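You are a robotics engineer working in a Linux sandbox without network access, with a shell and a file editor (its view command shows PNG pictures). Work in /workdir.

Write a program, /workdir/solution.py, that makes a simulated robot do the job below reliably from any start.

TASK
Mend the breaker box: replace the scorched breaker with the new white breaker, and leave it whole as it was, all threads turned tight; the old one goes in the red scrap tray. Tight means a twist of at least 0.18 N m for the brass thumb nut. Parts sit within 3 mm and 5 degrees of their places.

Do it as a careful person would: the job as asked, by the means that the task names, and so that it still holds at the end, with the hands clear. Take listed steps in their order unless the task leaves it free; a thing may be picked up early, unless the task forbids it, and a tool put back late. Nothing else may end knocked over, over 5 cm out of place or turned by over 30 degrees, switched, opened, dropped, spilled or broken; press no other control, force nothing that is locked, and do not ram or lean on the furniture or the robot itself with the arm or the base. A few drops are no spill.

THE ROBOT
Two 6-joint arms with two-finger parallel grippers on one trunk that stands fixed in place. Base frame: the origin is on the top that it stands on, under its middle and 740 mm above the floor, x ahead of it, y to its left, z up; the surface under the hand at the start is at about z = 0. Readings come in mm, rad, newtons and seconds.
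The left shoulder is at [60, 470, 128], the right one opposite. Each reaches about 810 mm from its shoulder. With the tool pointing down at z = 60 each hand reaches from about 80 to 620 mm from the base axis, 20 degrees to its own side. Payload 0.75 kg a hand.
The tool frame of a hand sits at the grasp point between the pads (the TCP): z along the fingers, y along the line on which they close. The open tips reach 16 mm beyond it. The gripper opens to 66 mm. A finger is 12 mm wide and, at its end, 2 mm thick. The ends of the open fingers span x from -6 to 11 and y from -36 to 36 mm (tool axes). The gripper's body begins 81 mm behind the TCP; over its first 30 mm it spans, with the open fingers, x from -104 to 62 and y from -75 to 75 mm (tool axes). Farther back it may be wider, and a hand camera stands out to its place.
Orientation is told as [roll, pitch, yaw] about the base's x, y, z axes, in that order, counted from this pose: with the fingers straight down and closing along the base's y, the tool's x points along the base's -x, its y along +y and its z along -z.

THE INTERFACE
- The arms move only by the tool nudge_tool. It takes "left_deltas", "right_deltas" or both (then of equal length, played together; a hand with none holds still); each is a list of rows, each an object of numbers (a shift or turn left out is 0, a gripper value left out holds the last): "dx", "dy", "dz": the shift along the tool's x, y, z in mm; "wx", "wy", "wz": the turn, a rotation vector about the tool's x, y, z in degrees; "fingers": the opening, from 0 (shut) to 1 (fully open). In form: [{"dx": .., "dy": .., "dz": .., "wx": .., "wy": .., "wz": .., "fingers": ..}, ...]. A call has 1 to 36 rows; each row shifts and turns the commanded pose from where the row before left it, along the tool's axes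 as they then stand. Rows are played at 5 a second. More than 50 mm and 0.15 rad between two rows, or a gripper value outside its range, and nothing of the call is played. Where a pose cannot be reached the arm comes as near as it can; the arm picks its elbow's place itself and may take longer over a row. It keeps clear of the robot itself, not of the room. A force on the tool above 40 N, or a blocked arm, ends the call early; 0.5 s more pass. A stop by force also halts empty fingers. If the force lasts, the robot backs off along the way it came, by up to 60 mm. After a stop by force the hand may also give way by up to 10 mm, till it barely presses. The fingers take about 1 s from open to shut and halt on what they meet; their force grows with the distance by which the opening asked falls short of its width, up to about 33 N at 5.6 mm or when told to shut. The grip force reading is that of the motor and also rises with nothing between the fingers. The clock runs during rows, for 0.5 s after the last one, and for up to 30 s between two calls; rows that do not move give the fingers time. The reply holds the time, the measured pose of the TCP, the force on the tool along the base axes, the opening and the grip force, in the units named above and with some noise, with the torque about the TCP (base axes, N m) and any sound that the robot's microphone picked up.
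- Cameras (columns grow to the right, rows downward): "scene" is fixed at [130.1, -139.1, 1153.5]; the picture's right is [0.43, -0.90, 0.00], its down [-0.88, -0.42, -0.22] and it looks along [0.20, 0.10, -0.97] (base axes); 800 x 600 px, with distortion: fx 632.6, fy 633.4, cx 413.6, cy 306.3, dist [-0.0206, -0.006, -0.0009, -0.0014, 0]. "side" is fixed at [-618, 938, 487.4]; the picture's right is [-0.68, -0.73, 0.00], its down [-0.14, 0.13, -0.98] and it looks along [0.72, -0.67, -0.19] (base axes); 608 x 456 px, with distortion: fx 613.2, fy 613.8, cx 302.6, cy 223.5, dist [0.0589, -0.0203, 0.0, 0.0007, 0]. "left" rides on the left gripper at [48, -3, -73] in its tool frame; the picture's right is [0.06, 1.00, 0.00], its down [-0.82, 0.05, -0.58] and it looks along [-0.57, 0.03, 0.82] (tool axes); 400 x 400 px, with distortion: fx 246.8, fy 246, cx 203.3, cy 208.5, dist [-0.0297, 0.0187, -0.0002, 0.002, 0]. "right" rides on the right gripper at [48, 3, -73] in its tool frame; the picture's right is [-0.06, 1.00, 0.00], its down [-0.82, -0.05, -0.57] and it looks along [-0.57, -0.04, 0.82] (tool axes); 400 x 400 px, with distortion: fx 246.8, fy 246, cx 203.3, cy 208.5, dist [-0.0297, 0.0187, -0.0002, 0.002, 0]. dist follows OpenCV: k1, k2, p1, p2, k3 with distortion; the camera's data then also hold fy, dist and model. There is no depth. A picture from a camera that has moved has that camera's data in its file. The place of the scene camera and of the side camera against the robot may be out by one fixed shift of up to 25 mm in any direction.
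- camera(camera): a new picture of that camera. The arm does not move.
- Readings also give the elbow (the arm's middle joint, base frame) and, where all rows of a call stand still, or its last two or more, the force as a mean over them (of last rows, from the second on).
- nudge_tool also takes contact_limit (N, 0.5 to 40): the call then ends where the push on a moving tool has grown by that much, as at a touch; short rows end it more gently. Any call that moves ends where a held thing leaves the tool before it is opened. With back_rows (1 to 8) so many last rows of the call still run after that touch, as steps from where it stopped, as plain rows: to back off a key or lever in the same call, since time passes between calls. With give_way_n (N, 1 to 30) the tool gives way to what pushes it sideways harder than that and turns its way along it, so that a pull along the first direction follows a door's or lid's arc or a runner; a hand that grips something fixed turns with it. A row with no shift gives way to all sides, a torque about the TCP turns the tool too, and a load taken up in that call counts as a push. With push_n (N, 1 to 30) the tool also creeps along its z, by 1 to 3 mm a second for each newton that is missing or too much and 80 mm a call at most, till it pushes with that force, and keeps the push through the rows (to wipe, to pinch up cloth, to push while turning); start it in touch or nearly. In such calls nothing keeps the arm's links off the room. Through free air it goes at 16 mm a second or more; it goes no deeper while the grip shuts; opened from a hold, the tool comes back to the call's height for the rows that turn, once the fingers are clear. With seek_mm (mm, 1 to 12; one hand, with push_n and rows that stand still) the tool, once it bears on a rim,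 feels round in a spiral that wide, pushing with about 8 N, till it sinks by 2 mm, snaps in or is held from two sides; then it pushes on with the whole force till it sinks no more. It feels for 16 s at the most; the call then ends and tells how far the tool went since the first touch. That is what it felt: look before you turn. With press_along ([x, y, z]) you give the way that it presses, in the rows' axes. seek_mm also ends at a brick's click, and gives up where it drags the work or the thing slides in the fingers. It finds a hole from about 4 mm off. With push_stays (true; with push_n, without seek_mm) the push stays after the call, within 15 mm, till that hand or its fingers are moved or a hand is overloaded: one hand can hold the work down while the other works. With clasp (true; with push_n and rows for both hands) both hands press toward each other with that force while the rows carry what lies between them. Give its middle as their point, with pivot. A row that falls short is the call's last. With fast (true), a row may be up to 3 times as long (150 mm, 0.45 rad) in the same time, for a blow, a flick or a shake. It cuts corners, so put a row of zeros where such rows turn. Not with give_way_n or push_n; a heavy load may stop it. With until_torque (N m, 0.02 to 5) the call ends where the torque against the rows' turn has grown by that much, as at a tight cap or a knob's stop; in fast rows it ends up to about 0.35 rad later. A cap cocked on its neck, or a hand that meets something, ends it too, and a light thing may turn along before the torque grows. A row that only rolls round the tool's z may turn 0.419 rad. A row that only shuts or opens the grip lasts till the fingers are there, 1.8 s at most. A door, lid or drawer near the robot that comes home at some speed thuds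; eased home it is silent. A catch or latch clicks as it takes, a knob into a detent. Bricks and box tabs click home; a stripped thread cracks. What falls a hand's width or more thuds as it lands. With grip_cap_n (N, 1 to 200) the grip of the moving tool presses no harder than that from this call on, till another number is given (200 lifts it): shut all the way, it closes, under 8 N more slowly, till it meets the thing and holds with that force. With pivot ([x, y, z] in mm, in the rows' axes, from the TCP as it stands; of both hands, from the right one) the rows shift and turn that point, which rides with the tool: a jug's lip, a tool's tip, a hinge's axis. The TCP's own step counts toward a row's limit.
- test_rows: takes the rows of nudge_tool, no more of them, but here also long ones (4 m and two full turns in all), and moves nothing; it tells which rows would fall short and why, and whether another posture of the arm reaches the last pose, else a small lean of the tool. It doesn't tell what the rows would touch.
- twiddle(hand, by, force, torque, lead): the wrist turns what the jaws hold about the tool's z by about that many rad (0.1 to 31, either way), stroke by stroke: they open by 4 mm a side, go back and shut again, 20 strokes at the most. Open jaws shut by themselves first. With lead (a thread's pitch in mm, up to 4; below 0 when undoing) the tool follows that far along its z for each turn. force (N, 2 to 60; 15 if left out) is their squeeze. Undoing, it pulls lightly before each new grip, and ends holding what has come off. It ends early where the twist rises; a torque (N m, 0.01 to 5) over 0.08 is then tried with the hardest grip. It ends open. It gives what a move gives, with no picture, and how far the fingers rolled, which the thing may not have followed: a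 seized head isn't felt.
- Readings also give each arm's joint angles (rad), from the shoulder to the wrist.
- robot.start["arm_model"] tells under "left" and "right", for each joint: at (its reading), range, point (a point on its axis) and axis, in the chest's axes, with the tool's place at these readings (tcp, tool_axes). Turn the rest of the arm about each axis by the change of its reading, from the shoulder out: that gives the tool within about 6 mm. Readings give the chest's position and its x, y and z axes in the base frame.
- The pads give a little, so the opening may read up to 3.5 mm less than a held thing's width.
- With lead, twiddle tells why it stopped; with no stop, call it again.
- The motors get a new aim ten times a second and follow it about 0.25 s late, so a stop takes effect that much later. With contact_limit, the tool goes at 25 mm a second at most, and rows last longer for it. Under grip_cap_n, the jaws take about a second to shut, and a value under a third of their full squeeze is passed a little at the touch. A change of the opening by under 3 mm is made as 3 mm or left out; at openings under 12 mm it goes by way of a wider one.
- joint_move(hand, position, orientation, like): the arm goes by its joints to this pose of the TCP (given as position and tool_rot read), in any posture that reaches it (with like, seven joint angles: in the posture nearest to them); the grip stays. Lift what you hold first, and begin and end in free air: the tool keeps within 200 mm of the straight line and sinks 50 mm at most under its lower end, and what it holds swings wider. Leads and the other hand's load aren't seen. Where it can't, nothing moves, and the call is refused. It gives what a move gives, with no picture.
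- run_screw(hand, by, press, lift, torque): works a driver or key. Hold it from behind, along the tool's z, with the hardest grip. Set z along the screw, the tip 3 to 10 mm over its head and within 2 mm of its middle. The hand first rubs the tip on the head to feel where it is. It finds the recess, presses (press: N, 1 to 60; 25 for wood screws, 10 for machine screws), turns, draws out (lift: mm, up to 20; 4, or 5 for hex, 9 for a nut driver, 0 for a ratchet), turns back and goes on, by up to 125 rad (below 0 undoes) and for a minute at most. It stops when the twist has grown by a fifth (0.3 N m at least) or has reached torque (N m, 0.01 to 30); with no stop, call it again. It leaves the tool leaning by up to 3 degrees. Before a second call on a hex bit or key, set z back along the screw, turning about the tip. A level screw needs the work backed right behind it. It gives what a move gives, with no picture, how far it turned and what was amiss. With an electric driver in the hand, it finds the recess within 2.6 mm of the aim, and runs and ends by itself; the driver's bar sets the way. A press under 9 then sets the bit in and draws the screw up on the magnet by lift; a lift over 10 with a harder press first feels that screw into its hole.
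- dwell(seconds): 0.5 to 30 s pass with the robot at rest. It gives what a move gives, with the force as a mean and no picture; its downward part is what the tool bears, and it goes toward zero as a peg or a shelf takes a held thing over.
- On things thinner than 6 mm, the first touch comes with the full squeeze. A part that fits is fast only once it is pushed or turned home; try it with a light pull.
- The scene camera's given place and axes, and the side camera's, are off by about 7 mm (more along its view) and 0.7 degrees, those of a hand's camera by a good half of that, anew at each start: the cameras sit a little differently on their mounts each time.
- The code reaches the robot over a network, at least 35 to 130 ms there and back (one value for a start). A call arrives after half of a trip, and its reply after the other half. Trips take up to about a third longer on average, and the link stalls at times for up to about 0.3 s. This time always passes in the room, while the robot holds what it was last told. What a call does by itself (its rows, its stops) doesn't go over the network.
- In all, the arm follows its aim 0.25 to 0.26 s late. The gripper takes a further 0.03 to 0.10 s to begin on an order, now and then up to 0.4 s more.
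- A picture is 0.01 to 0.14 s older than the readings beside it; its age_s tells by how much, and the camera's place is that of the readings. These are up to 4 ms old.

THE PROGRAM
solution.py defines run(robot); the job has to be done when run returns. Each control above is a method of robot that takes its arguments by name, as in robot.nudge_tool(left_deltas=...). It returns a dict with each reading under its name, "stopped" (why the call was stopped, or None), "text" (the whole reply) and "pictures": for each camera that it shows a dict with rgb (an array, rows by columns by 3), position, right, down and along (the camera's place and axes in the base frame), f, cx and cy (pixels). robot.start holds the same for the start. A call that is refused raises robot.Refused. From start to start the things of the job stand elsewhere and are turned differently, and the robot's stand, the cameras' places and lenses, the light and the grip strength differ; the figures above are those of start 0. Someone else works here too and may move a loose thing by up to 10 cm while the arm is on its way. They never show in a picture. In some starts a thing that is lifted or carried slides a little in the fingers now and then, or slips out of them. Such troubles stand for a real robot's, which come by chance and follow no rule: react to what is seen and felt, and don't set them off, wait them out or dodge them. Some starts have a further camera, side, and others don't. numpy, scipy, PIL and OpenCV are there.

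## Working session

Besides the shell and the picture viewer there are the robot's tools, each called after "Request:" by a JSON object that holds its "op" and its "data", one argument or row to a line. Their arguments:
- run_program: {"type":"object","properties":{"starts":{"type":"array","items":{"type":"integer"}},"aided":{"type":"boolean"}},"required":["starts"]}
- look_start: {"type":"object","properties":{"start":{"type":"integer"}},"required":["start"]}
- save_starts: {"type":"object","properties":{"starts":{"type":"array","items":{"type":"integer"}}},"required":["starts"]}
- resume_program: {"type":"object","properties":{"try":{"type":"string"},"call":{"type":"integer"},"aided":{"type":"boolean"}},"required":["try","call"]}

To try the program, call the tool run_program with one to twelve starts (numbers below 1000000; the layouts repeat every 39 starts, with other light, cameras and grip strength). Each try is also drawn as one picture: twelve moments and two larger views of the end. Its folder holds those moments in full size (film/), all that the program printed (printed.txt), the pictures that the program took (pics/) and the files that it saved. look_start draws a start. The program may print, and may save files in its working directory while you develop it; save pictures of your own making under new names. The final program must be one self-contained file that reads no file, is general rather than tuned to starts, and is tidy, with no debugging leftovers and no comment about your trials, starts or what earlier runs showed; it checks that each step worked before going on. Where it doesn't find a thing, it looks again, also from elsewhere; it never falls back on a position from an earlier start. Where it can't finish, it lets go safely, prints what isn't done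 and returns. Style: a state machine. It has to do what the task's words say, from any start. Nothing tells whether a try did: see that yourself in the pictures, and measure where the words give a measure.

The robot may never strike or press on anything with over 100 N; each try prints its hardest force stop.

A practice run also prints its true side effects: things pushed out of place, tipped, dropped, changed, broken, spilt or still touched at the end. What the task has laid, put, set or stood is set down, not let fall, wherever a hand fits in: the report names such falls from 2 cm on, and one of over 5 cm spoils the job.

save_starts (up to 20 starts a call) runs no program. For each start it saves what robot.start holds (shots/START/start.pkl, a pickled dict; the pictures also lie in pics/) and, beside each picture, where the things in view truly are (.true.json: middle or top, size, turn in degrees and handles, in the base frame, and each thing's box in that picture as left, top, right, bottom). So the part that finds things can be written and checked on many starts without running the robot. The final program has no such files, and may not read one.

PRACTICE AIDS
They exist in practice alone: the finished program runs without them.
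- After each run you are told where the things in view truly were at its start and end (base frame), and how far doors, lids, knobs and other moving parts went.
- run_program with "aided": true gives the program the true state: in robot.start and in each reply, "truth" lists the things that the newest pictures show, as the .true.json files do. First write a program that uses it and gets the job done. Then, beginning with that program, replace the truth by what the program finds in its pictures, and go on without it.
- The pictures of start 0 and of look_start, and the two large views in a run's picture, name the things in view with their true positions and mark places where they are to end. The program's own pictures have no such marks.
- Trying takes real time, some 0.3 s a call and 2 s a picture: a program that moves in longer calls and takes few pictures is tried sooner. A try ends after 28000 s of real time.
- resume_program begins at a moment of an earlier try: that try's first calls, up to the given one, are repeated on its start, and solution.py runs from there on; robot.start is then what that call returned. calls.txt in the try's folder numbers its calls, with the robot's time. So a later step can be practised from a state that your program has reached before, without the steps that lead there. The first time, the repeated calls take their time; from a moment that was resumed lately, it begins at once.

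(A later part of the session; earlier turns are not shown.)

```bash
cd /workdir; cat dev/parts.py
```

```text
# --------------------------------------------------------------------------
# The things, in mm.  Box frame: origin on the table under the middle of the
# case, x toward the busbar, y along the row of breakers.
# --------------------------------------------------------------------------
GREY, WHITE, CREAM, SLATE = (195, 195, 195), (215, 215, 215), (215, 210, 175), (130, 130, 135)
RED, GREEN, BLUE, BLACK = (200, 55, 55), (55, 125, 60), (45, 80, 160), (50, 50, 50)
BROWN, WOOD, REDWOOD, BEAM = (95, 70, 45), (95, 55, 30), (135, 75, 50), (205, 170, 120)
BRASS, BORE, STEEL, ORANGE, SCRAP_RED = (190, 143, 50), (85, 65, 25), (165, 165, 165), (190, 90, 34), (150, 47, 42)
GLARE = (250, 160, 80)                                 # orange in full light
BOARD_TOP, BOARD_FRONT, TRAY_FLOOR = 12.0, -125.0, 4.0
GRAZE = 1.5                                            # so far the fingertips may be planned to go into the ground
THREAD_LENGTH = 6.0                                    # of a nut, at 1 mm a turn
PADS, TIPS = np.array([[3, 0, 10.5], [3.5, 0, 16]])    # the middle of the pads and of the fingertips in the tool frame


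def breaker(body, mark):
    blocks = [(-40, 40, -17.5, 17.5, 0, 43.8, body), (-22.3, 22.3, -17.5, 17.5, 43.8, 66.2, body),
              (-11.8, -4.1, -15, 15, 66.2, 72.6, mark)]
    stripe = [] if mark == BLACK else [(16.1, 19.9, -16.2, 16.2, 66.2, 66.3, mark)]
    holes_and_screws = [(x, y, 2.6, 43.8, 43.9, paint) for x, paint in ((31.2, BLACK), (-31.2, WHITE)) for y in (-9, 9)]
    return Solid(blocks + stripe, holes_and_screws)


COVER = Solid([(-72, -24, -102, 102, 27, 30, GREY), (50.4, 72, -102, 102, 27, 30, GREY),            # plate
               (-24, 50.4, 55.5, 102, 27, 30, GREY), (-24, 50.4, -102, -55.5, 27, 30, GREY),
               (-72, -70.5, -102, 102, 0, 27, GREY), (70.5, 72, -102, 102, 0, 27, GREY),            # skirt
               (-70.5, 70.5, 100.5, 102, 0, 27, GREY), (-70.5, 70.5, -102, -100.5, 0, 27, GREY),
               (24.4, 50.4, -59.2, 59.2, 43.2, 45.2, GREY), (48.4, 50.4, -59.2, 59.2, 30, 43.2, GREY),    # hood
               (24.4, 48.4, 57.2, 59.2, 30, 43.2, GREY), (24.4, 48.4, -59.2, -57.2, 30, 43.2, GREY),
               (-54.3, -45.4, -24.2, 24.2, 30, 48, GREY)],                                          # rounded handle
              sharp=lambda x, y, z: abs(x + 50) > 5 or abs(y) > 25 or z > 47.9 and abs(y) > 24)
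NUT = Solid(drums=[(0, 0, 12.5, 6, 16, BRASS), (0, 0, 6, 0, 6, BRASS), (0, 0, 2.9, -0.05, 16.05, BORE)])
BUSBAR = Solid([(-5.8, 6.8, -53, 53, 7.9, 12.9, ORANGE), (-1, 6.2, -19.7, 19.7, 12.9, 27.3, ORANGE)],
               [(0, y, 1.2, 0, 7.9, ORANGE) for y in (-45, -27, -9, 9, 27, 45)],
               sharp=lambda x, y, z: z > 8 or abs(x) > 2 or abs(y) > 50, creases=False)
CASE = Solid([(61.5, 69.8, -99.7, 99.7, 12, 41.6, REDWOOD), (-69.8, -61.5, -99.7, 99.7, 12, 41.6, REDWOOD),
              (-61.5, 61.5, 91.2, 99.7, 12, 41.6, REDWOOD), (-61.5, 61.5, -99.7, -91.2, 12, 41.6, REDWOOD),
              (-61.5, 61.5, -91.2, 91.2, 12, 19, WOOD),
              (-61, 61, 71.1, 91, 19, 68.6, BEAM), (-61, 61, -91, -71.1, 19, 68.6, BEAM)],
             [(0, y, 2.1, 68.6, 90, STEEL) for y in (-81, 81)])
TRAY = Solid([(-60, 60, -60, 60, 0, TRAY_FLOOR, SCRAP_RED)]
             + [(x, x + 2, -60, 60, 0, 33, SCRAP_RED) for x in (-60, 58)]
             + [(-60, 60, y, y + 2, 0, 33, SCRAP_RED) for y in (-60, 58)]
             + [(x, x + 5, -65, 65, 33, 34.5, SCRAP_RED) for x in (-65, 60)]
             + [(-65, 65, y, y + 5, 33, 34.5, SCRAP_RED) for y in (-65, 60)],
             sharp=lambda x, y, z: z > 34 and max(abs(x), abs(y)) > 64 and min(abs(x), abs(y)) < 52)
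BOARD = Solid([(BOARD_FRONT, 205, -400, 400, 0, BOARD_TOP, TEAL)])
CLEATS = Solid([(-81, 81, -26, 26, 12, 22, BEAM), (-26, 26, -111, 111, 12, 22, BEAM)])
BEYOND_BOARD = Solid([(192 + 30 * k, 420, -600, 600, 0, 38 + 42 * k, BLACK) for k in range(5)]
                     + [(-125, 420, 408, 600, 0, 90, BLACK)])
BUSBAR_ROOM = Solid([(BOARD_FRONT - 55, BOARD_FRONT + 10, -25, 105, 0, 30, BLACK)])      # kept free for it
STRANGER = Solid(drums=[(0, 0, 30, 0, 60, BLACK)])
ROBOT_FEET = Solid(drums=[(0, 0, 62, 0, 70, BLACK), (0, 0, 34, 0, 900, BLACK)]
                   + [(20, y, 110, 0, 200, BLACK) for y in (-470, 470)])

Grip = collections.namedtuple("Grip", "pose width lean fitting")     # pose: the tool's, in the frame of the part


def grips_at(point, yaws, width, most_lean, fitting=True, short=0):
    """Ways to take a part with the pads at a point, or so far short of it; the fitting ones serve to put it into the box."""
    return [Grip(backed(hand_pose(*point, yaw) @ turned(y=lean) @ pose(-PADS), short), width, lean, fitting and abs(lean) <= 12)
            for yaw in yaws for lean in range(-most_lean, most_lean + 1, 4)]


class Thing:
    """Something to be found.  Its lyings are the ways it can rest, the proper one first; it looks alike after a period."""

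    def __init__(self, name, solid, colours, lyings=((0, 0),), period=360):
        self.name, self.solid, self.colours, self.period = name, solid, colours, period
        self.is_nut = solid is NUT
        self.corners = np.vstack(solid.hulls)
        low, high = self.corners.min(0), self.corners.max(0)
        self.middle, self.size = (low + high) / 2, high - low
        self.shell = lattice(*(np.linspace(a, b, int((b - a) / 9) + 2) for a, b in zip(low, high)))
        self.lyings = [self.rested(turned(*each)) for each in lyings]
        self.place = None                              # its pose while it lies about
        self.seat = None                               # its pose in the box frame while it is in the box
        self.last_seen = None                          # its pose when it was lost
        self.done = False

    @property
    def lost(self):
        return self.place is None and self.seat is None

    def lose(self, T):
        self.last_seen, self.place, self.seat, self.done = T, None, None, False

    def rested(self, T):
        """T, shifted to rest on the origin."""
        return pose(-np.r_[apply(T, self.middle)[:2], apply(T, self.corners)[:, 2].min()]) @ T

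    def borne(self, view, pixel, lying, relief):
        """Its pose if it lies so, with its middle at this pixel, on what is under the greater part of it."""
        ray, middle = view.rays(pixel)[0], apply(lying, self.middle)
        points = view.eye - middle + ray * ((np.arange(100, -1, -1.0) + middle[2] - view.eye[2]) / ray[2])[:, None]
        body = apply(lying, self.middle + self.size * lattice(*[np.linspace(-0.5, 0.5, 5)] * 3))
        ground = np.percentile(relief.at((points[:, None] + body).reshape(-1, 3)).reshape(len(points), -1), 70, axis=1)
        return pose(points[np.argmax(points[:, 2] <= ground + 0.01)]) @ lying


class Part(Thing):
    """A part of the box.

    home: its place in the box frame; yaw, lean: those of the hand which takes it from there; entry: the height over
    its home at which it meets the other parts; parking: where it had best wait; catch: if it snaps in, the point on its
    top at which to press it.
    """

    def __init__(self, name, solid, colours, lyings, grips, home, yaw, entry, parking, lean=0, catch=None, period=360):
        super().__init__(name, solid, colours, lyings, period)
        self.grips, self.yaw, self.lean = grips, yaw, lean
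        self.entry, self.parking, self.catch = entry, np.r_[parking, 0], catch
        self.margins = (10, 20, 32) if self.is_nut else (10,)     # of bare ground round its parking place
        self.home = self.seat = pose(home)
        self.astray = False                            # it has toppled, or it lies in the way
        self.loosened = False
        self.misses = 0                                # tries at putting it in since it was taken up
        self.tried = []                                # poses in which a hand has gone for it since

    @property
    def height(self):
        """How far over its home it sits."""
        return self.seat[2, 3] - self.home[2, 3]

    def seat_at(self, T):
        """How it sits if it is seen at this pose in the box frame; None if that is not at its home."""
        off = inv(self.home) @ T
        yaw, height = 0.0 if self.is_nut else yaw_of(off), off[2, 3]
        most_turn, most_height = (10, 11) if self.is_nut else (5, 3)
        if math.hypot(*off[:2, 3]) > 2.5 or max(tilt_of(off), abs(yaw)) > most_turn or abs(height) > most_height:
            return None
        return self.home @ flat(*off[:3, 3], yaw) if self.solid is COVER else raised(self.home, height)

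    def alike(self, T):
        """The poses that look the same as T; of a round part, the first has its x level."""
        level = math.degrees(math.atan2(-T[2, 0], T[2, 1]))
        return [T @ turned(z=level + spin) for spin in range(0, 360, 30)] if self.is_nut else [T]

    def lyings_from(self, grasp, most_lean=48):
        """The ways in which a hand that holds the part so can set it down, the most upright first."""
        held = [hand_pose(0, 0, 0, 0) @ turned(y=lean) @ grasp for lean in range(-most_lean, most_lean + 1, 2)]
        points = apply(inv(grasp), hand_points(0))
        for lying in self.lyings:
            up = lying[2, :3]
            ups = [np.r_[math.hypot(*up[:2]) * unit(T[2, :2]), up[2]] if self.is_nut else up for T in held]
            misses = [np.cross(T[:3, :3] @ each, (0, 0, 1)) if T[2, :3] @ each > 0.97 else None for T, each in zip(held, ups)]
            for size, index in sorted((np.linalg.norm(miss), k) for k, miss in enumerate(misses) if miss is not None):
                T = self.rested(pose(axes=turn(misses[index] * min(1, 0.07 / (size + 1e-9)))) @ held[index])
                if apply(T, points)[:, 2].min() > -GRAZE:
                    yield T
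                    break
        yield self.rested(held[len(held) // 2])

    def efforts(self):
        """For each grip, a measure of how much is left to do before the part can go into the box."""
        def righting(grip):
            return abs(grip.lean / 14) ** 3 if self.solid is BUSBAR else tilt_of(next(self.lyings_from(inv(grip.pose), 44)))

        return [abs(grip.lean) if grip.fitting else 40 + righting(grip) for grip in self.grips]


def make_nut(side, sign):
    grips = grips_at((0, 0, 10), (-90 * sign,), 24.5, 12)
    grips += [grip for z in (7.5, 11.5) for grip in grips_at((0, 0, z), (-90 * sign,), 24.5, 180, False)]
    return Part(side + " thumb nut", NUT, (BRASS, WHITE), ((0, 0), (0, 44), (0, 90), (0, 180)), grips,
                home=(0, 81 * sign, 73), yaw=-90 * sign, entry=17, parking=(0, 150 * sign))


def make_breaker(name, body, mark, y=0):
    grips = grips_at((0, 0, 54.5), (90, -90), 44.5, 92)
    grips += [grip for x in (-22, 22) for grip in grips_at((x, 0, 25), (0, 180), 35.0, 180, False)]
    return Part(name, breaker(body, mark), (body,), ((0, 0), (90, 0), (-90, 0), (0, 90), (0, -90)), grips,
                home=(0, y, 20), yaw=90, entry=72.6, parking=(0, -200), catch=(8, 0, 66.2))


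def make_cover():
    grips = grips_at((-49.85, 0, 40), (90, -90), 9.0, 12)                                  # by its handle
    grips += [grip for y in (0, -35, 35) for grip in grips_at((37.4, y, 41), (90, -90), 26.0, 12, False)]    # by its hood
    return Part("cover", COVER, (GREY,), ((0, 0),), grips, home=(0, 0, 43), yaw=90, entry=23, parking=(-213, -145))


def make_busbar():
    grips = grips_at((3, 0, 23), (0,), 39.0, 64) + grips_at((3, 0, 23), (180,), 39.0, 64, False)
    grips += grips_at((3, 0, 22), (0, 180), 39.0, 112, False, short=3.5)
    return Part("busbar", BUSBAR, (ORANGE, GLARE), ((0, 0), (0, 54), (0, -60), (0, 90), (0, -110)), grips,
                home=(31.2, 0, 56), yaw=0, entry=8, parking=(BOARD_FRONT, 40), lean=-4, catch=(2.6, 0, 27.3),
                period=180)


class Relief:
    """The heights of things over the table, spread sideways by a margin, or shrunk if that is below 0."""
    CELL, CORNER, SHAPE = 2.0, np.array([-200.0, -720.0]), (480, 720)

    def __init__(self, placed, margin=0.0):
        self.heights = np.zeros(self.SHAPE, np.float32)
        for hull in sorted(Group(placed).hulls, key=lambda hull: hull[:, 2].max()):
            cv2.fillConvexPoly(self.heights, cv2.convexHull(self.cells(hull)[:, ::-1].copy()), float(hull[:, 2].max()))
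        disc = cv2.getStructuringElement(cv2.MORPH_ELLIPSE, (2 * round(abs(margin) / self.CELL) + 1,) * 2)
        self.heights = (cv2.dilate if margin > 0 else cv2.erode)(self.heights, disc)

    def cells(self, points):
        return np.round((points[:, :2] - self.CORNER) / self.CELL).astype(np.int32)

    def at(self, points):
        return self.heights[tuple(np.clip(self.cells(points), 0, np.subtract(self.SHAPE, 1)).T)]

    def is_level(self, points, margin):
        """Whether the ground under these points and round them is bare and of one height."""
        heights = self.at((points[:, None] + lattice(*[(-margin, 0, margin)] * 2, (0,))).reshape(-1, 3))
        return heights.min() == heights.max() <= BOARD_TOP

    def room(self, points):
        """How far these points could go down."""
        return (points[:, 2] - self.at(points)).min()


class Bench:
    """What is known of the things on the table."""
    LYING_DOUBT = spread((10, 10, 4), (5, 5, 8))
    NUT_DOUBT = spread((10, 10, 4), (1.3, 1.3, 8))

    def __init__(self):
        self.nuts = [make_nut("left", 1), make_nut("right", -1)]
        self.cover, self.busbar = make_cover(), make_busbar()
        self.old, self.new = make_breaker("scorched breaker", BROWN, BLACK), make_breaker("new breaker", WHITE, BLUE)
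        self.neighbours = [make_breaker("main switch", SLATE, RED, 36), make_breaker("lighting breaker", CREAM, GREEN, -36)]
        self.parts = [*self.nuts, self.cover, self.busbar, self.old, self.new, *self.neighbours]
        self.new.seat = None
        for part in self.neighbours:
            part.done = True
        self.tray = Thing("scrap tray", TRAY, (SCRAP_RED,), period=90)
        self.case = Thing("breaker box", self.assembly(), (GREY,))
        self.case.lyings = [raised(pose(), -BOARD_TOP)]
        self.strangers = []                            # (solid, pose) of unknown things that were felt in the way

    @property
    def box(self):
        return self.case.place

    def pose_of(self, thing):
        return thing.place if thing.seat is None else self.box @ thing.seat

    def due(self):
        """The part that the job asks for next, or None."""
        if self.old.seat is not None:
            return next(part for part in self.parts if part.seat is not None)
        order = (self.old, *self.neighbours, self.new, self.busbar, self.cover, *self.nuts[::-1])
        return next((part for part in order if not part.done), None)

    def open_catches(self):
        """How many catches are yet to be shut, once the scorched breaker is out."""
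        return sum(not part.done for part in (self.busbar, self.new, *self.neighbours))

    def note(self, thing, T):
        """Take down where a thing is: in the tray, lying about, or at its home, where a catch needs a press at most."""
        if thing is self.tray:
            thing.place = flat(*T[:2, 3], Relief([(BOARD, self.box)]).at(T[None, :3, 3])[0], yaw_of(T))
        else:
            thing.seat = thing.seat_at(inv(self.box) @ T)
            thing.place = T if thing.seat is None else None
            thing.done = thing.seat is not None and thing.catch is not None and self.old.seat is None
            resting = apply(T, thing.corners)[:, 2].min()
            in_the_way = Relief(self.reserved(thing)).at(apply(T, thing.shell)).any()
            thing.astray = thing.seat is None and (tilt_of(T) > 25 or resting > BOARD_TOP + 14 or in_the_way)
        if self.old.place is not None and self.tray.place is not None:
            inside = apply(inv(self.tray.place) @ self.old.place, self.old.corners)
            self.old.done = np.abs(inside[:, :2]).max() < 66 and inside[:, 2].min() < TRAY_FLOOR + 10
            self.old.astray &= not self.old.done

    def assembly(self, without=None):
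        return Group([(CASE, pose())] + [(p.solid, p.seat) for p in self.parts if p.seat is not None and p is not without])

    def loose(self, without=None):
        return [(t.solid, t.place) for t in (self.tray, *self.parts) if t.place is not None and t is not without]

    def scene(self, without=None):
        """All that is known to be in sight, as (solid, pose)."""
        if self.box is None:
            return [(BOARD, pose((320, 0, 0)))]
        return [(BOARD, self.box), (self.assembly(without), self.box)] + self.loose(without)

    def relief(self, margin=0.0, without=None, more=()):
        fixed = [] if self.box is None else [(CLEATS, self.box), (BEYOND_BOARD, self.box), (ROBOT_FEET, pose())]
        return Relief([*self.scene(without), *fixed, *self.strangers, *more], margin)

    def reserved(self, part):
        """The room that a part has to keep out of, as (solid, pose)."""
        return [(BUSBAR_ROOM, self.box)] if part is not self.busbar and self.old.seat is not None else []

    def free_spots(self, wish):
        """Points on the table or the board, each with turns to try, the nearest to a wish first."""
        points = lattice(range(60, 501, 10), range(-400, 401, 10), (0,))
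        points[:, 2] = self.relief().at(points)
        points, turns = points[points[:, 2] <= BOARD_TOP], np.arange(-180, 180, 30)
        cost = np.linalg.norm(points - wish, axis=1)[:, None] + np.abs(turns)
        return ((points[k // len(turns)], turns[k % len(turns)]) for k in cost.argsort(None))

    def patches(self, view, thing, others):
        """Pixels at which a patch of the thing's colour and size shows that is no known thing, the likeliest first."""
        known, found = Group(others), []
        level = BOARD_TOP + thing.size[2] / 2
        scale = view.focal[0] / (view.eye[2] - level) * 0.85
        blur = max(1.5, 0.22 * thing.size.max() * scale)
        for rank, colour in enumerate(thing.colours):
            alike = [hull for hull, paint in zip(known.hulls, known.colours) if tinted(chroma(paint), colour, 0.05)]
            mask = view.shows(colour) & (view.free > 0) & ~view.shadow(alike, 2 + round(3 * scale))
            mask = cv2.morphologyEx(mask.astype(np.float32), cv2.MORPH_OPEN, np.ones((2 + round(2 * scale),) * 2))
            density = cv2.GaussianBlur(mask, (0, 0), blur) - 0.7 * cv2.GaussianBlur(mask, (0, 0), 2.5 * blur)
            peaks = (density == cv2.dilate(density, np.ones((int(2 * blur) + 3,) * 2))) & (density > 0.04)
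            for row, column in np.argwhere(peaks):
                ray = view.rays((column, row))[0]
                x, y, _ = view.eye + ray * (level - view.eye[2]) / min(ray[2], -1e-3)
                if -0.4 * thing.size.max() < x < 535 and abs(y) < 500 and math.hypot(x, y) > 80:
                    found.append((rank - density[row, column], (column, row)))
        return [pixel for _, pixel in sorted(found)]

    def detect_fallen(self, view, thing, others, relief):
        """The best fit of a part that has sunk straight down from where it was lost, onto what is below."""
        last, middle = thing.last_seen, apply(thing.last_seen, thing.middle)
        guesses = [swung(last, middle, np.radians(each)) for each in lattice(*[range(-30, 31, 15)] * 2, (-12, 0, 12))]
        guesses = [raised(T, -relief.room(apply(T, thing.solid.points))) for T in guesses]
        pivot = pose(apply(guesses[len(guesses) // 2], thing.middle))
        return align(view, thing.solid, guesses, self.LYING_DOUBT, 30, others, pivot, slack=8, keep=4)

    def detect_at(self, view, thing, pixel, relief):
        """Fits of a thing whose middle shows near a pixel, lying in each of its ways: rough, and refined either way round."""
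        fits, others, doubt = [], self.scene(thing), self.NUT_DOUBT if thing.is_nut else self.LYING_DOUBT
        heading = 0 if thing.last_seen is None else math.degrees(math.atan2(-thing.last_seen[0, 1], thing.last_seen[1, 1]))
        reach = 10 + 0.42 * thing.size.max()

        def attempt(lying, at, yaws, reach):
            guesses = [thing.borne(view, at, turned(z=yaw) @ lying, relief) for yaw in yaws]
            return align(view, thing.solid, guesses, doubt, reach, others, guesses[0] @ inv(lying), 6, 3)

        for lying in thing.lyings:
            period = 12 if thing.is_nut and abs(lying[2, 2]) > 0.9 else thing.period
            rough = attempt(lying, pixel, heading + np.arange(-period / 2, period / 2, 12), reach)
            at, yaw = view.project([apply(rough.pose, thing.middle)])[0], yaw_of(rough.pose @ inv(lying))
            fits += [rough] + [attempt(lying, at, np.add(yaw + spin, (-4, 0, 4)), reach / 3) for spin in range(0, period, 180)]
        return fits

    def detect(self, view, thing):
        """The best fit of a thing anywhere in a view.  The busbar's edges look like the box's, so its colour counts too."""
        others, relief, core, fits = self.scene(thing), self.relief(without=thing), self.relief(-4, thing), []
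        pixels, fallen = self.patches(view, thing, others)[:3], thing in self.parts and thing.last_seen is not None

        def possible(found):
            points = apply(found.pose, thing.solid.points)
            return not fallen or np.percentile(points[:, 2] - core.at(points), 10) > -9

        if fallen:
            home = self.box @ thing.home
            at_home = track(view, thing.solid, home, spread((1, 1, 4), 1.5), 4, others, drops=(0, -6))
            if at_home.share > 0.65 and at_home.count > 40 and apart(home, thing.last_seen)[0] < 150:
                if thing.seat_at(inv(self.box) @ at_home.pose) is not None:
                    return at_home
                fits += [at_home] * bool(at_home.pose[2, 3] > home[2, 3])
            fits += filter(possible, [self.detect_fallen(view, thing, others, relief)])
        if thing.last_seen is not None:
            pixels += [at for at in view.project([apply(thing.last_seen, thing.middle)]) if view.read(view.free, at[None])]
        for pixel in pixels:
            if thing.is_nut or thing is self.busbar or all(merit(found) < 0.6 for found in fits):
                fits += filter(possible, self.detect_at(view, thing, pixel, relief))
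        if thing is self.busbar:
            shown = view.shows(ORANGE, 0.05) | view.shows(GLARE, -0.08)
            return max(fits, key=lambda found: merit(found) * overlap(view, thing.solid, found.pose, others, shown),
                       default=NO_FIT)
        return max(fits, key=merit, default=NO_FIT)
```

```bash
cd /workdir; sed -n 1,400p dev/job.py
```

```text
# --------------------------------------------------------------------------
# The job.
# --------------------------------------------------------------------------
FULL_GRIP = 200.0
NUT_OPENING = 34.0
STROKE = 324.0                                         # degrees that the wrist turns a nut at a time
SEATED, TIGHT = 0.17, 0.33                             # N m at the wrist, its friction included
HAND_DOUBT = spread(3, 1.5)
SLIDE_DOUBT = spread((0.05, 0.05, 3), 0.05)             # of a load, about the pads
GRASP_DOUBT = spread((0.5, 0.3, 3), (1, 0.7, 0.5))
KNOCKED_DOUBT = spread((0.5, 0.3, 3), (1, 4, 0.5))
LEANING_DOUBT = spread((1, 0.3, 3), (0.5, 8, 0.5))
BUSBAR_LEANS = (-14, 14, -28, 28)
STUCK = 11.5                                           # N at the hand; this much begins to lift the whole box
SKID = 4.5                                             # a hand that goes so far sideways as it presses is off its mark
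STUD_TIPS = 18.0                                       # a cover that sticks higher stands on the studs
EDGE_GAP = 11.0                                        # the busbar is set on its pins and slid to lean on the board
MOST_MISSES, MOST_TROUBLES, MOST_STEPS = 4, 24, 400

Hold = collections.namedtuple("Hold", "hand grip opening place effort")      # a way to take a part that lies at a place


class Job:
    """The state machine.  Each state is a method that does one step, checks it and returns the next state."""

    def __init__(self, robot):
        self.robot, self.bench = robot, Bench()
        self.hands = {side: Hand(robot, side) for side in ("left", "right")}
        self.hand, self.part = self.hands["right"], None       # the hand at work, and what it works on
        self.prepared = False
        self.scene_fix = pose()                                # corrects the given place of the scene camera
        self.false_pops = 0                                    # those heard with no part loose, less those not heard
        self.box_missed, self.box_checked = 0, False           # close looks in a row that did not show the box
        self.steps, self.troubles = 0, 0

    @property
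    def slack_catches(self):
        """How many more catches were heard to open than should be open."""
        return sum(hand.pops - hand.snaps for hand in self.hands.values()) - self.false_pops - self.bench.open_catches()

    def step(self, state):
        self.steps += 1
        try:
            return self.give_up() if self.steps == MOST_STEPS else state()
        except (Trouble, self.robot.Refused) as trouble:
            print("Trouble: %s." % trouble)
            self.troubles += 1
            if state == self.give_up or self.steps >= MOST_STEPS:
                return self.report
            return self.recover if self.troubles < MOST_TROUBLES else self.give_up

    # ---- states ----

    def choose(self):
        bench, hand = self.bench, self.hand
        if not self.prepared:
            return self.prepare
        if bench.box is None:
            return self.find_box
        if self.box_missed > 1:
            return self.check_box
        if hand.load is not None:
            self.part = hand.load
            if self.part is bench.old and hand is self.own_hand(self.part) and not bench.tray.lost:
                return self.scrap
            tries = MOST_MISSES if abs(math.degrees(hand.slip()[4])) < 10 else 1
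            fits = hand.grip.fitting and hand is self.own_hand(self.part) and self.part.misses < tries
            return self.insert if fits and self.part is bench.due() is not bench.old else self.park
        self.part = next((thing for thing in (*bench.parts, bench.tray) if thing.lost), None)
        if self.part is not None:
            return self.search
        self.part = next((part for part in bench.parts if part.astray), None)
        if self.part is not None:
            return self.take
        if self.slack_catches > 0 and bench.old.done:
            return self.fasten
        self.part = bench.due()
        if self.part is None:
            return self.finish
        if self.part.is_nut and self.part.seat is not None:
            if bench.old.seat is None:
                return self.screw_down
            if not self.part.loosened:
                return self.unscrew
        return self.take

    def prepare(self):
        """Learn where each camera sits on its hand."""
        for hand in self.hands.values():
            self.use(hand)
            side = np.sign(hand.arm.shoulder[1])
            for x, y, z in ((310, 440, 290), (330, 250, 220), (180, 220, 220)):
                hand.travel(hand_pose(x, side * y, z, 0))
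                if hand.find_camera():
                    break
            else:
                raise Trouble("the %s camera does not show its fingers" % hand.side)
        self.prepared = True
        return self.choose

    def find_box(self):
        """The hand's camera tells where the box is, the scene camera how it is turned."""
        bench, overview = self.bench, self.overview()
        seen = self.find(bench.case)
        rough = flat(*seen[:2, 3], 0, yaw_of(seen))
        guesses = [rough @ turned(z=yaw) for yaw in (-6, -3, 0, 3, 6)]
        above = align(overview, bench.case.solid, guesses, spread((25, 25, 15), (0.7, 0.7, 4)), 60, [(BOARD, rough)])
        level = flat(0, 0, 0, yaw_of(above.pose if merit(above) > 0.45 else rough))
        tcp = self.hand.pose[:3, 3]
        middle = tcp + apply(level, seen[:3, :3].T @ (seen[:3, 3] - tcp))
        bench.case.place = pose((*middle[:2], 0)) @ level
        self.hand.correct(bench.box @ inv(seen) @ self.hand.pose)
        if merit(above) > 0.45:
            self.scene_fix = bench.box @ inv(above.pose) @ self.scene_fix
        return self.choose

    def check_box(self):
        """The hand's camera has lost the box: see from above whether it has moved; the second time, seek it anew."""
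        bench, overview = self.bench, self.overview()
        bench.case.solid = bench.assembly()
        guesses = [bench.box @ turned(z=yaw) for yaw in range(-30, 31, 5)]
        found = align(overview, bench.case.solid, guesses, spread((25, 25, 1), (0.3, 0.3, 4)), 120, [(BOARD, bench.box)])
        if self.box_checked and self.hand.load is None:
            bench.case.lose(bench.box)
        elif merit(found) > 0.45 and max(apart(found.pose, bench.box)) > 5:
            bench.case.place = flat(*found.pose[:2, 3], 0, yaw_of(found.pose))
        self.hand.correct(self.hand.reading)
        self.box_missed, self.box_checked = 0, bench.box is not None
        return self.choose

    def search(self):
        self.bench.note(self.part, self.find(self.part))
        return self.choose

    def unscrew(self):
        nut = self.part
        self.go_to_nut(nut)
        for _ in range(max(1, math.ceil((THREAD_LENGTH + 0.25 - nut.height) * 360 / STROKE))):
            self.stroke(nut, -STROKE, FULL_GRIP if nut.height < 0.8 else 22)
        self.leave_nut(nut)
        if nut.height < THREAD_LENGTH - 1.2:
            raise Trouble("the %s has not come up" % nut.name)
        nut.loosened = True
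        return self.choose

    def take(self):
        bench, part = self.bench, self.part
        hand, grip, opening = self.plan_grip(part)
        planned = bench.pose_of(part)
        part.tried.append(planned @ grip.pose)
        relief, tips = bench.relief(0, part), lattice((-3, 9), (-opening / 2, opening / 2), (16,))
        grazing = part.seat is None and relief.room(apply(planned @ grip.pose, tips)) < 2    # they feel for the ground

        def goal(distance):
            return hand.reach(raised(backed(bench.pose_of(part) @ grip.pose, distance), 4 * grazing))[0]

        self.use(hand)
        hand.travel(backed(planned @ grip.pose, 60))
        hand.open(opening)
        for distance, height in ((60, 12), (26, 4), (0, 1.5)):
            hand.move(goal(distance), step=6 + distance / 3)
            view = self.look(wide=distance == 60)
            if part.seat is None:
                self.spot(part, view, needed=distance > 0)
                if max(apart(planned, part.place)) > 20 or relief.room(apply(part.place @ grip.pose, HAND_BODY)) < -5:
                    hand.move(backed(hand.pose, 60 - distance))
                    return self.choose
            if distance < 60:
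                hand.settle(goal(distance), 0.8, height)
        if grazing:
            hand.push(2, rows=6)
        hand.grip, hand.grasp = grip, inv(hand.pose) @ bench.pose_of(part)
        hand.share, hand.jolted, hand.knocked = 0.0, True, False
        hand.shut(FULL_GRIP)
        if not hand.holds():
            raise Trouble("the grip on the %s is not right" % part.name)
        return self.lift

    def lift(self):
        hand, part = self.hand, self.part
        start, seat, place = hand.pose, part.seat, part.place
        hand.load, part.seat, part.place, part.astray, part.misses = part, None, None, False, 0
        if not self.pull(20):
            hand.load, part.seat, part.place, part.loosened = None, seat, place, False
            raise Trouble("the %s does not come up" % part.name)
        if seat is not None:
            hand.move(raised(start, max(part.entry + 10, 40) - (seat[2, 3] - part.home[2, 3])), step=8)
        self.look()
        part.tried = []
        return self.choose

    def park(self):
        bench, hand, part = self.bench, self.hand, self.part
        spot = self.plan_spot(part)
        hand.travel(spot @ inv(hand.grasp))
        self.look(wide=True)
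        way = hand.way_to(hand.reach(raised(spot, 24) @ inv(hand.grasp))[0], 10)
        hand.follow(way[:2])                                   # the joints' friction turns round, which feels like a touch
        try:
            hand.follow(way[2:], contact_limit=20)
        except Trouble:
            if hand.holds():
                bench.strangers.append((STRANGER, pose(spot[:3, 3])))
            raise
        self.look()
        self.touch_down(spot)
        leaning = part is bench.busbar and tilt_of(spot) < 45
        if leaning:
            hand.push(2, bench.box[:3, 0], rows=14)
        self.let_go(part, relax=not leaning)
        if leaning or tilt_of(spot) < 25:
            self.confirm(part)
        else:
            part.lose(part.place)                              # it may roll or topple
        return self.choose

    def scrap(self):
        bench, hand, part = self.bench, self.hand, self.part
        hand.travel(self.plan_spot(part, to_tray=True) @ inv(hand.grasp) @ pose((35, 0, 0)))
        self.spot(bench.tray, self.look(wide=True))
        bench.note(bench.tray, bench.tray.place)
        spot = self.plan_spot(part, to_tray=True)
        hand.move(hand.reach(raised(spot, 45) @ inv(hand.grasp))[0], step=15)
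        self.look()
        self.touch_down(spot)
        self.let_go(part)
        self.check_tray()
        return self.choose

    def insert(self):
        hand, part = self.hand, self.part
        part.misses += 1
        self.false_pops += min(self.slack_catches, 0)
        hand.travel(self.over_home(part.entry + 18))
        self.look(wide=True)
        hand.move(self.over_home(part.entry + 20), step=10)
        for height, across in ((18, 1.2), (10, 0.8), (5, 0.5), (5, 0.5)):
            self.look(needed=True)
            hand.settle(self.over_home(part.entry + height), across, 2.0, across, hand.grasp[:3, 3])
        if self.sink():
            return self.press_home
        if part is not self.bench.cover or self.load_height() < STUD_TIPS:
            hand.push(6, seek_mm=2)
            if self.sink():
                return self.press_home
        hand.move(raised(hand.pose, part.entry + 12 - self.load_height()), step=6, free=False)
        raise Trouble("the %s does not go into its place" % part.name)

    def press_home(self):
        bench, hand, part = self.bench, self.hand, self.part
        caught = part.catch is not None and self.press(-1)
        if part.catch is None:
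            hand.push(2 if part.is_nut else 4, rows=12)
        if not caught and not part.is_nut:
            self.look()
            if self.load_height() > (6 if part.catch is None else 2.5):
                raise Trouble("the %s does not go home" % part.name)
        self.let_go(part)
        if part.is_nut:
            part.place, part.seat = None, raised(part.home, THREAD_LENGTH)
            return self.choose
        hand.move(hand.reach(backed(hand.pose, 25), hand.angles)[0], step=10)
        hand.open(FULL_OPENING)
        if part.catch is None:
            self.confirm(part)
        else:
            part.place, part.seat = None, part.home
            self.measure(part)
            if part.height > 2.5:
                part.lose(bench.pose_of(part))
        if part.seat is None or part.catch is None and part.height > 1.0:
            raise Trouble("the %s is not home" % part.name)
        part.seat, part.done = raised(part.seat, -part.height), True
        return self.choose

    def fasten(self):
        """A catch has opened that should be shut: see that the breakers are in line, and press each part that has one."""
        bench, covered = self.bench, self.bench.cover.seat is not None
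        for part in (*bench.neighbours, bench.new, bench.busbar):
            if not part.done or covered and part is bench.busbar:
                continue
            self.use(self.own_hand(part))
            hand, goal = self.hand, bench.pose_of(part) @ hand_pose(*part.catch, 90) @ pose(-TIPS)
            hand.travel(backed(goal, 50))
            hand.open(FULL_OPENING)
            view = self.look(wide=True, needed=True)
            if not covered and part is not bench.busbar:
                part.place, part.seat = bench.pose_of(part), None
                self.spot(part, view)
                bench.note(part, part.place)
                if part.seat is None:
                    return self.choose
            hand.open(0)
            hand.move(backed(goal, 12), step=8)
            self.look()
            hand.settle(backed(goal, 8), 1.0, 2.5, 1.5, TIPS)
            hand.push(2, rows=10)
            self.press(self.slack_catches - 1)
            hand.move(backed(goal, 30), step=6)
            part.seat = part.home
            if self.slack_catches <= 0:
                return self.choose
        self.false_pops += self.slack_catches
        return self.choose

    def screw_down(self):
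        """Whole strokes while the nut is well above the cover, then steps that feel for it."""
        nut = self.part
        self.go_to_nut(nut)
        reckoned = nut.height
        for _ in range(12):
            if nut.height > (2.1 if reckoned > 2.1 else 3.2):
                self.stroke(nut, STROKE, 22)
                reckoned -= STROKE / 360
            else:
                self.grip_nut(nut, -STROKE / 2, 22)
                if self.turn_until(SEATED, [3, 3, 6] + [10] * 31, 1):
                    return self.tighten
            self.release_nut(nut)
        raise Trouble("the %s does not go down" % nut.name)

    def tighten(self):
        hand, nut = self.hand, self.part
        self.release_nut(nut)
        self.grip_nut(nut, -20, FULL_GRIP, pose((-2.5, 0, 2)))
        tight = self.turn_until(TIGHT, [3] * 15, 2)
        hand.call(hand.relax_rows())
        self.leave_nut(nut)
        if not tight or nut.height > 1.5:
            raise Trouble("the %s is not tight" % nut.name)
        nut.done = True
        return self.choose

    def recover(self):
        """Let go of what is fast, note what was lost, and draw back."""
        hand = self.hand
        hand.call(hand.relax_rows() + [STILL] * 3)
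        hand.jolted = hand.knocked = True
        if hand.load is not None and (not hand.holds() or apart(hand.pose, self.over_home(0))[0] < 2.5):
            hand.load.lose(hand.pose @ hand.grasp)
            hand.load = None
        if hand.load is None:
            hand.open(hand.width + 10)
        if hand.pose[2, 3] < CRUISE + 20:
            way_out = backed(hand.pose, 30) if hand.load is None else raised(hand.pose, 30)
            hand.move(hand.reach(way_out, hand.angles)[0], step=6, free=False)
        return self.choose

    def give_up(self):
        """Set down what is held, at a parking place or else right below, and draw back."""
        hand = self.hand
        if hand.load is not None and hand.holds():
            self.part = hand.load
            try:
                self.park()
            except Trouble:
                for _ in range(3 * (hand.load is not None)):
                    hand.push(3, rows=30)
        hand.open(hand.width + 10)
        self.rest()
        return self.report

    def finish(self):
        """See that the scorched breaker still lies in the tray, and clear the hands."""
        self.check_tray()
        self.rest()
        return self.report if self.bench.old.done else self.choose

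    def report(self):
        left = [part.name for part in self.bench.parts if not part.done]
        print("Not done: the %s." % ", the ".join(left) if left else "The breaker box is mended.")
        return None

    # ---- looking ----

    def look(self, wide=False, needed=False):
        """A picture from the hand at work.  It corrects the lie of the load and, if it shows the box, the hand's pose."""
        bench, hand = self.bench, self.hand
        view = hand.look()
        if hand.load is not None:
            if not hand.holds():
                raise Trouble("the %s has slipped out" % hand.load.name)
            self.follow_load(view)
        if bench.box is not None:
            others = [(BOARD, bench.box), *bench.loose(), *hand.carried]
            found = track(view, bench.assembly(), bench.box, spread(10, 4) if wide else HAND_DOUBT, 45 if wide else 12,
                          others, hand.pose, [(0, 0, yaw) for yaw in (-4, 0, 4)], enough=0.66)
            if found.share > 0.5 and found.count > (60 if needed else 140):
                hand.correct(bench.box @ inv(found.pose) @ hand.pose)
                view.camera, self.box_missed, self.box_checked = hand.pose @ hand.mount, 0, False
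            elif needed:
                self.box_missed += 1
                raise Trouble("the box is not seen clearly")
        return view

    def follow_load(self, view):
        """Correct how the load lies in the hand.  It may slide down at any time, but it takes a jolt to turn it."""
        hand, part, others = self.hand, self.hand.load, self.bench.scene()
        pads, drops, least = hand.pose @ pose(PADS), (0, 5, 10, 15), 30 - 10 * part.is_nut
        found = track(view, part.solid, hand.pose @ hand.grasp, SLIDE_DOUBT, 2, others, pads, drops=drops, enough=0.9 * hand.share)
```

```bash
cd /workdir; sed -n 401,740p dev/job.py
```

```text
        if hand.jolted or found.share < 0.9 * hand.share:
            T = hand.pose @ hand.squared_grasp()
            if part is self.bench.busbar:
                free = track_lean(view, part.solid, T, LEANING_DOUBT, 6, others, pads, BUSBAR_LEANS if hand.jolted else (), drops)
            else:
                doubt, leans = (KNOCKED_DOUBT, range(-16, 17, 8)) if hand.knocked else (GRASP_DOUBT, (0,))
                free = track(view, part.solid, T, doubt, 4, others, pads, [(0, lean, 0) for lean in leans], drops, 0.6)
            if free.count > least and free.share > found.share + (0 if hand.jolted else 0.15):
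                found = free
        if found.share > 0.45 and found.count > least:
            hand.grasp, hand.share = inv(hand.pose) @ found.pose, max(found.share, hand.share)
            hand.jolted = hand.knocked = False

    def overview(self):
        """A picture from the scene camera, with the hands out of the way."""
        self.rest()
        view = View(self.robot.camera(camera="scene")["pictures"]["scene"])
        view.camera = self.scene_fix @ view.camera
        return view

    def likely_places(self, thing):
        """Where a thing was last seen, where the scene camera shows its colour, and then all over the table."""
        bench = self.bench
        if thing.last_seen is not None:
            yield apply(thing.last_seen, thing.middle)
        view, relief = self.overview(), bench.relief(without=thing)
        for pixel in bench.patches(view, thing, bench.scene(thing))[:4]:
            yield apply(thing.borne(view, pixel, thing.lyings[0], relief), thing.middle)
        yield from lattice((200, 400), (-330, -110, 110, 330), (0,))

    def find(self, thing):
        """The pose of a thing whose place is not known; two views have to agree on it."""
        for point in self.likely_places(thing):
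            self.use(self.nearest_hand(point))
            for nearer in (0, 1, 1):
                height = 125 + thing.size.max() / 2 + 30 * (1 - nearer)
                self.hand.travel(self.viewpoint(point, height, 85 if nearer and thing.is_nut else 15))
                self.hand.open(FULL_OPENING)
                found = self.bench.detect(self.look(wide=True), thing)
                if merit(found) < 0.4 + 0.07 * nearer:
                    break
                aimed_at, point = point, apply(found.pose, thing.middle)
                if nearer and np.linalg.norm(point - aimed_at) < 30:
                    return found.pose
        raise Trouble("the %s was not found" % thing.name)

    def viewpoint(self, point, height, ahead=15):
        """A pose from which the hand at work sees a point of the table, at least so far ahead of its fingers."""
        poses = [flat(*point[:2], 0, self.hand.heading(point) + yaw) @ hand_pose(-back, 0, height, 0)
                 for back in (ahead, 85, 140) for yaw in sorted(range(-150, 151, 30), key=abs)]
        poses = [T for T in poses if math.hypot(*T[:2, 3]) > 200]
        return next((T for lean in (0, 20) for T in poses if self.hand.reaches(T, lean)), self.hand.pose)

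    def spot(self, thing, view, needed=True):
        """Correct the place of a loose thing; it counts as lost if it is needed and not there."""
        others, reach = self.bench.scene(thing) + self.hand.carried, 25 if needed else 5
        if thing is self.bench.busbar:
            leaning = tilt_of(thing.place) < 75
            unsure = leaning and (thing.last_seen is not None or tilt_of(thing.place) > 20)
            found = track_lean(view, thing.solid, thing.place, spread(3, (2, 8 if leaning else 1.5, 3)), reach, others,
                               thing.place @ pose(thing.middle), BUSBAR_LEANS if unsure else ())
        else:
            yaws = (-8, 0, 8) if thing.last_seen is None else (-8, 0, 8, 180)
            tilt = 1 if (thing.is_nut or thing is self.bench.tray) and tilt_of(thing.place) < 25 else 4
            found = track(view, thing.solid, thing.place, spread((6, 6, 3), (tilt, tilt, 6)), reach, others,
                          pose(apply(thing.place, thing.middle)), [(0, 0, yaw) for yaw in yaws])
        if found.share > 0.45 and found.count > 22:
            thing.place = found.pose
        elif needed:
            thing.lose(thing.place)
            raise Trouble("the %s is not where it was" % thing.name)

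    def confirm(self, part):
        """See that a part stays as it was left."""
        self.spot(part, self.look())
        self.bench.note(part, part.place)

    def check_tray(self):
        bench = self.bench
        self.use(self.nearest_hand(bench.tray.place[:3, 3]))
        self.hand.travel(self.viewpoint(bench.tray.place[:3, 3], 190))
        self.hand.open(FULL_OPENING)
        view, bench.old.done = self.look(wide=True), False
        for thing in (bench.tray, bench.old):
            self.spot(thing, view)
            bench.note(thing, thing.place)

    def measure(self, part):
        """Correct how high a part sits over its home."""
        bench, view = self.bench, self.look(needed=True)
        found = track(view, part.solid, bench.pose_of(part), spread((0.5, 0.5, 3), 0.3), 5, bench.scene(part), enough=0.6)
        if found.share < 0.4:
            part.lose(bench.pose_of(part))
            raise Trouble("the %s is not in its place" % part.name)
        part.seat = raised(part.home, (inv(bench.box @ part.home) @ found.pose)[2, 3])

    # ---- planning ----

    def nearest_hand(self, point):
        return min(self.hands.values(), key=lambda hand: hand.distance(point))

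    def own_hand(self, part):
        return self.nearest_hand((self.bench.box @ part.home)[:3, 3])

    def plan_grip(self, part):
        """The hand, the grip and the opening with which to take a part."""
        if part.seat is not None:
            grip = next(g for g in part.grips if g.lean == part.lean and abs(wrap(hand_yaw(g.pose) - part.yaw)) < 1)
            return self.own_hand(part), grip, NUT_OPENING if part.is_nut else grip.width + 14
        best = self.best_grip(part, part.place)
        if best is None:
            part.lose(part.place)
            raise Trouble("the %s cannot be gripped as it lies" % part.name)
        part.place = best.place
        return best.hand, best.grip, best.opening

    def best_grip(self, part, lies):
        """The best way to take a part that lies so, or None."""
        own, options = self.own_hand(part), []
        bare, close, wide = (self.bench.relief(margin, part) for margin in (0, 2, 8))
        sunk = np.clip(bare.at(apply(lies, [part.middle]))[0] - apply(lies, part.corners)[:, 2].min(), 0, 12)
        for place, (grip, effort) in itertools.product(part.alike(lies), zip(part.grips, part.efforts)):
            goal = raised(place, sunk) @ grip.pose
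            if hand_tilt(goal) > 50 or abs(goal[2, 1]) > (0.4 if part.is_nut else 0.66):
                continue
            failures = sum(max(apart(goal, each)) < 25 for each in part.tried)
            for spare, relief, room, penalty in ((14, wide, 1, 0), (14, close, 1, 6), (7, close, 1, 14), (7, bare, -GRAZE, 40)):
                points = hand_points(grip.width + spare)
                if min(relief.room(apply(backed(goal, back), points)) for back in (0, 15, 30, 45)) > room:
                    for hand in self.hands.values():
                        cost = effort + penalty + 25 * max(failures - 1, 0) + 0.3 * hand_tilt(goal) + 40 * abs(goal[2, 1]) + 30 * (hand is not own)
                        cost += 0.03 * abs(wrap(hand_yaw(goal) - hand.heading(goal[:3, 3])))
                        options.append((cost, goal, Hold(hand, grip, grip.width + spare, place, effort)))
                    break
        for _, goal, hold in sorted(options, key=lambda option: option[0]):
            if hold.hand.reaches(goal, most=6) and hold.hand.reaches(backed(goal, 60), most=16):
                return hold
        return None

    def plan_spot(self, part, to_tray=False):
        """The pose in which to set the load down: upright if the grip allows, else so that the next grip is a better one."""
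        hand, near = self.hand, self.bench.relief(2 if part is self.bench.busbar else 8)
        points, second_best = hand_points(hand.grip.width + 14), None

        def feasible(spot):
            goal = spot @ inv(hand.grasp)
            return ((to_tray or 270 < self.own_hand(part).distance(goal[:3, 3]) < 545) and hand_tilt(goal) < 54
                    and near.room(apply(goal, points)) > -GRAZE and hand.reaches(goal) and hand.reaches(raised(goal, 60), 10))

        for spots in self.tray_spots(part) if to_tray else self.parking_spots(part):
            for spot in itertools.islice(filter(feasible, spots), 0, 600, 10):
                if to_tray or tilt_of(spot) < 20:
                    return spot
                following = self.best_grip(part, spot)
                if following is not None and following.effort < 35 + tilt_of(spot):
                    return spot
                second_best = spot if second_best is None else second_best
        if second_best is None:
            self.bench.strangers, part.misses = [], 0
            raise Trouble("there is no room for the %s" % part.name)
        return second_best

    def tray_spots(self, part):
        """For each way that the load can lie, its poses in the tray."""
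        hand, tray = self.hand, self.bench.tray.place
        for lying in part.lyings_from(hand.grasp):
            yaw = yaw_of(hand.pose @ hand.grasp @ inv(lying)) - yaw_of(tray)
            yield [tray @ flat(0, 0, TRAY_FLOOR, yaw + change) @ lying for change in sorted(range(-180, 180, 30), key=abs)]

    def parking_spots(self, part):
        """For each way that the load can lie, its poses on bare ground.  The busbar stands only if it leans on the board."""
        bench, hand, bare = self.bench, self.hand, self.bench.relief(more=self.bench.reserved(part))
        if part is bench.busbar:
            places = sorted(range(-350, 351, 10), key=lambda y: abs(y - part.parking[1]))
            for tilt, yaw in ((6, 0), (3, 0), (1, 0), *itertools.product((15, 34, 42), (0, 180))):
                lying = turned(y=tilt) @ turned(z=yaw)
                spots = (bench.box @ pose((BOARD_FRONT - EDGE_GAP - 0.2 * tilt, y, 0)) @ lying for y in places)
                yield (spot for spot in spots if bare.is_level(apply(spot, part.shell) - 28 * bench.box[:3, 0], 10))
        for lying in part.lyings_from(hand.grasp):
            if part is not bench.busbar or tilt_of(lying) > 80:
                yaw = yaw_of(hand.pose @ hand.grasp @ inv(lying))
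                spots = (flat(*point, yaw + change) @ lying for point, change in bench.free_spots(apply(bench.box, part.parking)))
                yield (spot for spot in spots if all(bare.is_level(apply(spot, part.shell), margin) for margin in part.margins))

    # ---- handling ----

    def use(self, hand):
        if hand is not self.hand:
            self.rest()
            self.hand = hand

    def rest(self):
        goal = hand_pose(310, math.copysign(440, self.hand.arm.shoulder[1]), 290, 0)
        if apart(self.hand.pose, goal)[0] > 40:
            self.hand.travel(goal, rest=1)

    def touch_down(self, spot):
        hand = self.hand
        hand.settle(raised(spot, 20) @ inv(hand.grasp), 1.5, 3.5, 1.5, hand.grasp[:3, 3])
        hand.move(raised(spot, 8) @ inv(hand.grasp), step=4, free=False)
        for _ in range(4):
            height = hand.pose[2, 3]
            hand.push(2, rows=10)
            if hand.pose[2, 3] > height - 13:
                return
        raise Trouble("the %s does not come to rest" % hand.load.name)

    def pull(self, height):
        """Lift the load, more briskly if a catch holds it; tells whether it came, and goes back if not."""
        hand, start = self.hand, self.hand.pose
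        for step in (3,) if hand.load.catch is None else (3, 12, 24):
            hand.move(hand.reach(raised(start, height), hand.angles)[0], step=step, free=False)
            rise = hand.pose[2, 3] - start[2, 3]
            if not hand.holds() or rise > (height - 6 if -hand.force[2] > STUCK else 5):
                return True
            hand.move(start, step=3, free=False)
        hand.call(hand.relax_rows())
        return False

    def press(self, slack):
        """Push harder and harder till no more than so many catches are slack, and ease off; tells whether that came."""
        hand, start = self.hand, self.hand.pose
        for force in (10, 16, 23, 30):
            if self.slack_catches > slack:
                hand.push(force)
                if np.linalg.norm((hand.pose - start)[:2, 3]) > SKID:
                    raise Trouble("the %s hand skids" % hand.side)
        hand.push(1)
        return self.slack_catches <= slack

    def let_go(self, part, relax=True):
        """Open and draw back."""
        hand = self.hand
        if not hand.holds():
            raise Trouble("the %s has slipped out" % part.name)
        part.place, part.last_seen = hand.pose @ hand.grasp, None
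        if relax:
            hand.call(hand.relax_rows())
        hand.open(NUT_OPENING if part.is_nut else hand.grip.width + 14)
        hand.move(hand.reach(backed(hand.pose, 30), hand.angles)[0], step=6, rest=1)

    def over_home(self, height):
        """The pose of the hand that holds its load so high over its home."""
        return raised(self.bench.box @ self.hand.load.home, height) @ inv(self.hand.grasp)

    def load_height(self):
        return (inv(self.bench.box @ self.hand.load.home) @ self.hand.pose @ self.hand.grasp)[2, 3]

    def sink(self):
        """Lower the load toward its home in short steps, keeping it in line; tells whether it got down."""
        hand, stalls, lead, looked = self.hand, 0, np.zeros(3), self.load_height()
        floor = 10 if hand.load.is_nut else 4
        while stalls < 4 and not (stalls and hand.force[2] > 8) and self.load_height() > floor + 1:
            if self.load_height() < looked - 28:
                self.look()
                looked = self.load_height()
            height = self.load_height()
            off = hand.miss(self.over_home(height), hand.grasp[:3, 3])[:3]
            lead = np.clip(0.85 * lead + 0.7 * (off - np.clip(off, -0.9, 0.9)), -4, 4)
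            hand.adjust(pose(lead) @ self.over_home(max(height - 4, floor - 1) - 2 * stalls), spread((0.5, 0.5, 1.2), 0.5),
                        hand.grasp[:3, 3], free=False)
            stalls = stalls + 1 if self.load_height() > height - 0.8 else 0
        return self.load_height() < floor + 2.5

    def over_nut(self, nut, height, yaw=None):
        """The pose of the hand on the axis of a nut; its roll stays as it is unless a yaw is given."""
        yaw = hand_yaw(inv(self.bench.box) @ self.hand.pose) if yaw is None else yaw
        return self.bench.pose_of(nut) @ hand_pose(0, 0, height, yaw)

    def go_to_nut(self, nut):
        self.use(self.own_hand(nut))
        hand = self.hand
        hand.travel(self.over_nut(nut, 80, nut.yaw), rest=1)
        hand.open(NUT_OPENING)
        self.look(wide=True, needed=True)
        hand.move(self.over_nut(nut, 46, nut.yaw), step=15)
        self.measure(nut)
        hand.settle(self.over_nut(nut, 42), 0.8, 4)
        hand.move(self.over_nut(nut, 23), step=5)
        hand.settle(self.over_nut(nut, 22.5) @ pose((0.7, 0, 0)), 1.0, 1.5, 1.2)

    def release_nut(self, nut):
        """Open, roll to where the camera faces the breakers, and measure the nut."""
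        hand = self.hand
        hand.open(NUT_OPENING)
        self.roll_round(nut, wrap(hand.wrist + hand_yaw(inv(self.bench.box) @ hand.pose) - nut.yaw))
        self.measure(nut)

    def leave_nut(self, nut):
        hand = self.hand
        hand.open(NUT_OPENING)
        hand.move(backed(hand.pose, 24), step=6)
        hand.move(self.over_nut(nut, 46, nut.yaw), rest=1)
        self.measure(nut)

    def roll_round(self, nut, wrist):
        """Roll the open hand round a nut, between it and the breakers, to an angle of the wrist."""
        hand = self.hand
        if apart(hand.pose, self.over_nut(nut, 21.5))[0] > 7:
            raise Trouble("the hand has come off the %s" % nut.name)
        rows = hand.relax_rows() + [hand.fingers_row(NUT_OPENING)] + hand.roll_rows(wrist - hand.wrist)
        if hand.call(rows, until_torque=0.3):
            raise Trouble("the fingers do not pass round the %s" % nut.name)

    def grip_nut(self, nut, wrist, force, offset=pose()):
        hand = self.hand
        self.roll_round(nut, wrist)
        hand.settle(self.over_nut(nut, 21.5) @ offset, 1.0, 1.5, 1.2)
        hand.shut(force)
        if abs(hand.width - 24.5) > 3:
            raise Trouble("the grip on the %s is not right" % nut.name)

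    def stroke(self, nut, degrees, force):
        """Grip a nut and turn it clockwise."""
        self.grip_nut(nut, -degrees / 2, force)
        if self.hand.call(self.hand.roll_rows(degrees)):
            raise Trouble("the %s does not turn freely" % nut.name)
        nut.seat = raised(nut.home, np.clip(nut.height - degrees / 360, 0, THREAD_LENGTH))

    def turn_until(self, twist, steps, readings):
        """Turn the held nut by these steps, till the mean of the last readings reaches a twist; tells whether it did."""
        hand, felt = self.hand, [0.0] * readings
        for step in steps:
            hand.call(hand.roll_rows(step) + [STILL] * 2)
            felt.append(hand.twist)
            if np.mean(felt[-readings:]) > twist:
                return True
        return False


def run(robot):
    job = Job(robot)
    state = job.choose
    while state is not None:
        state = job.step(state)
```

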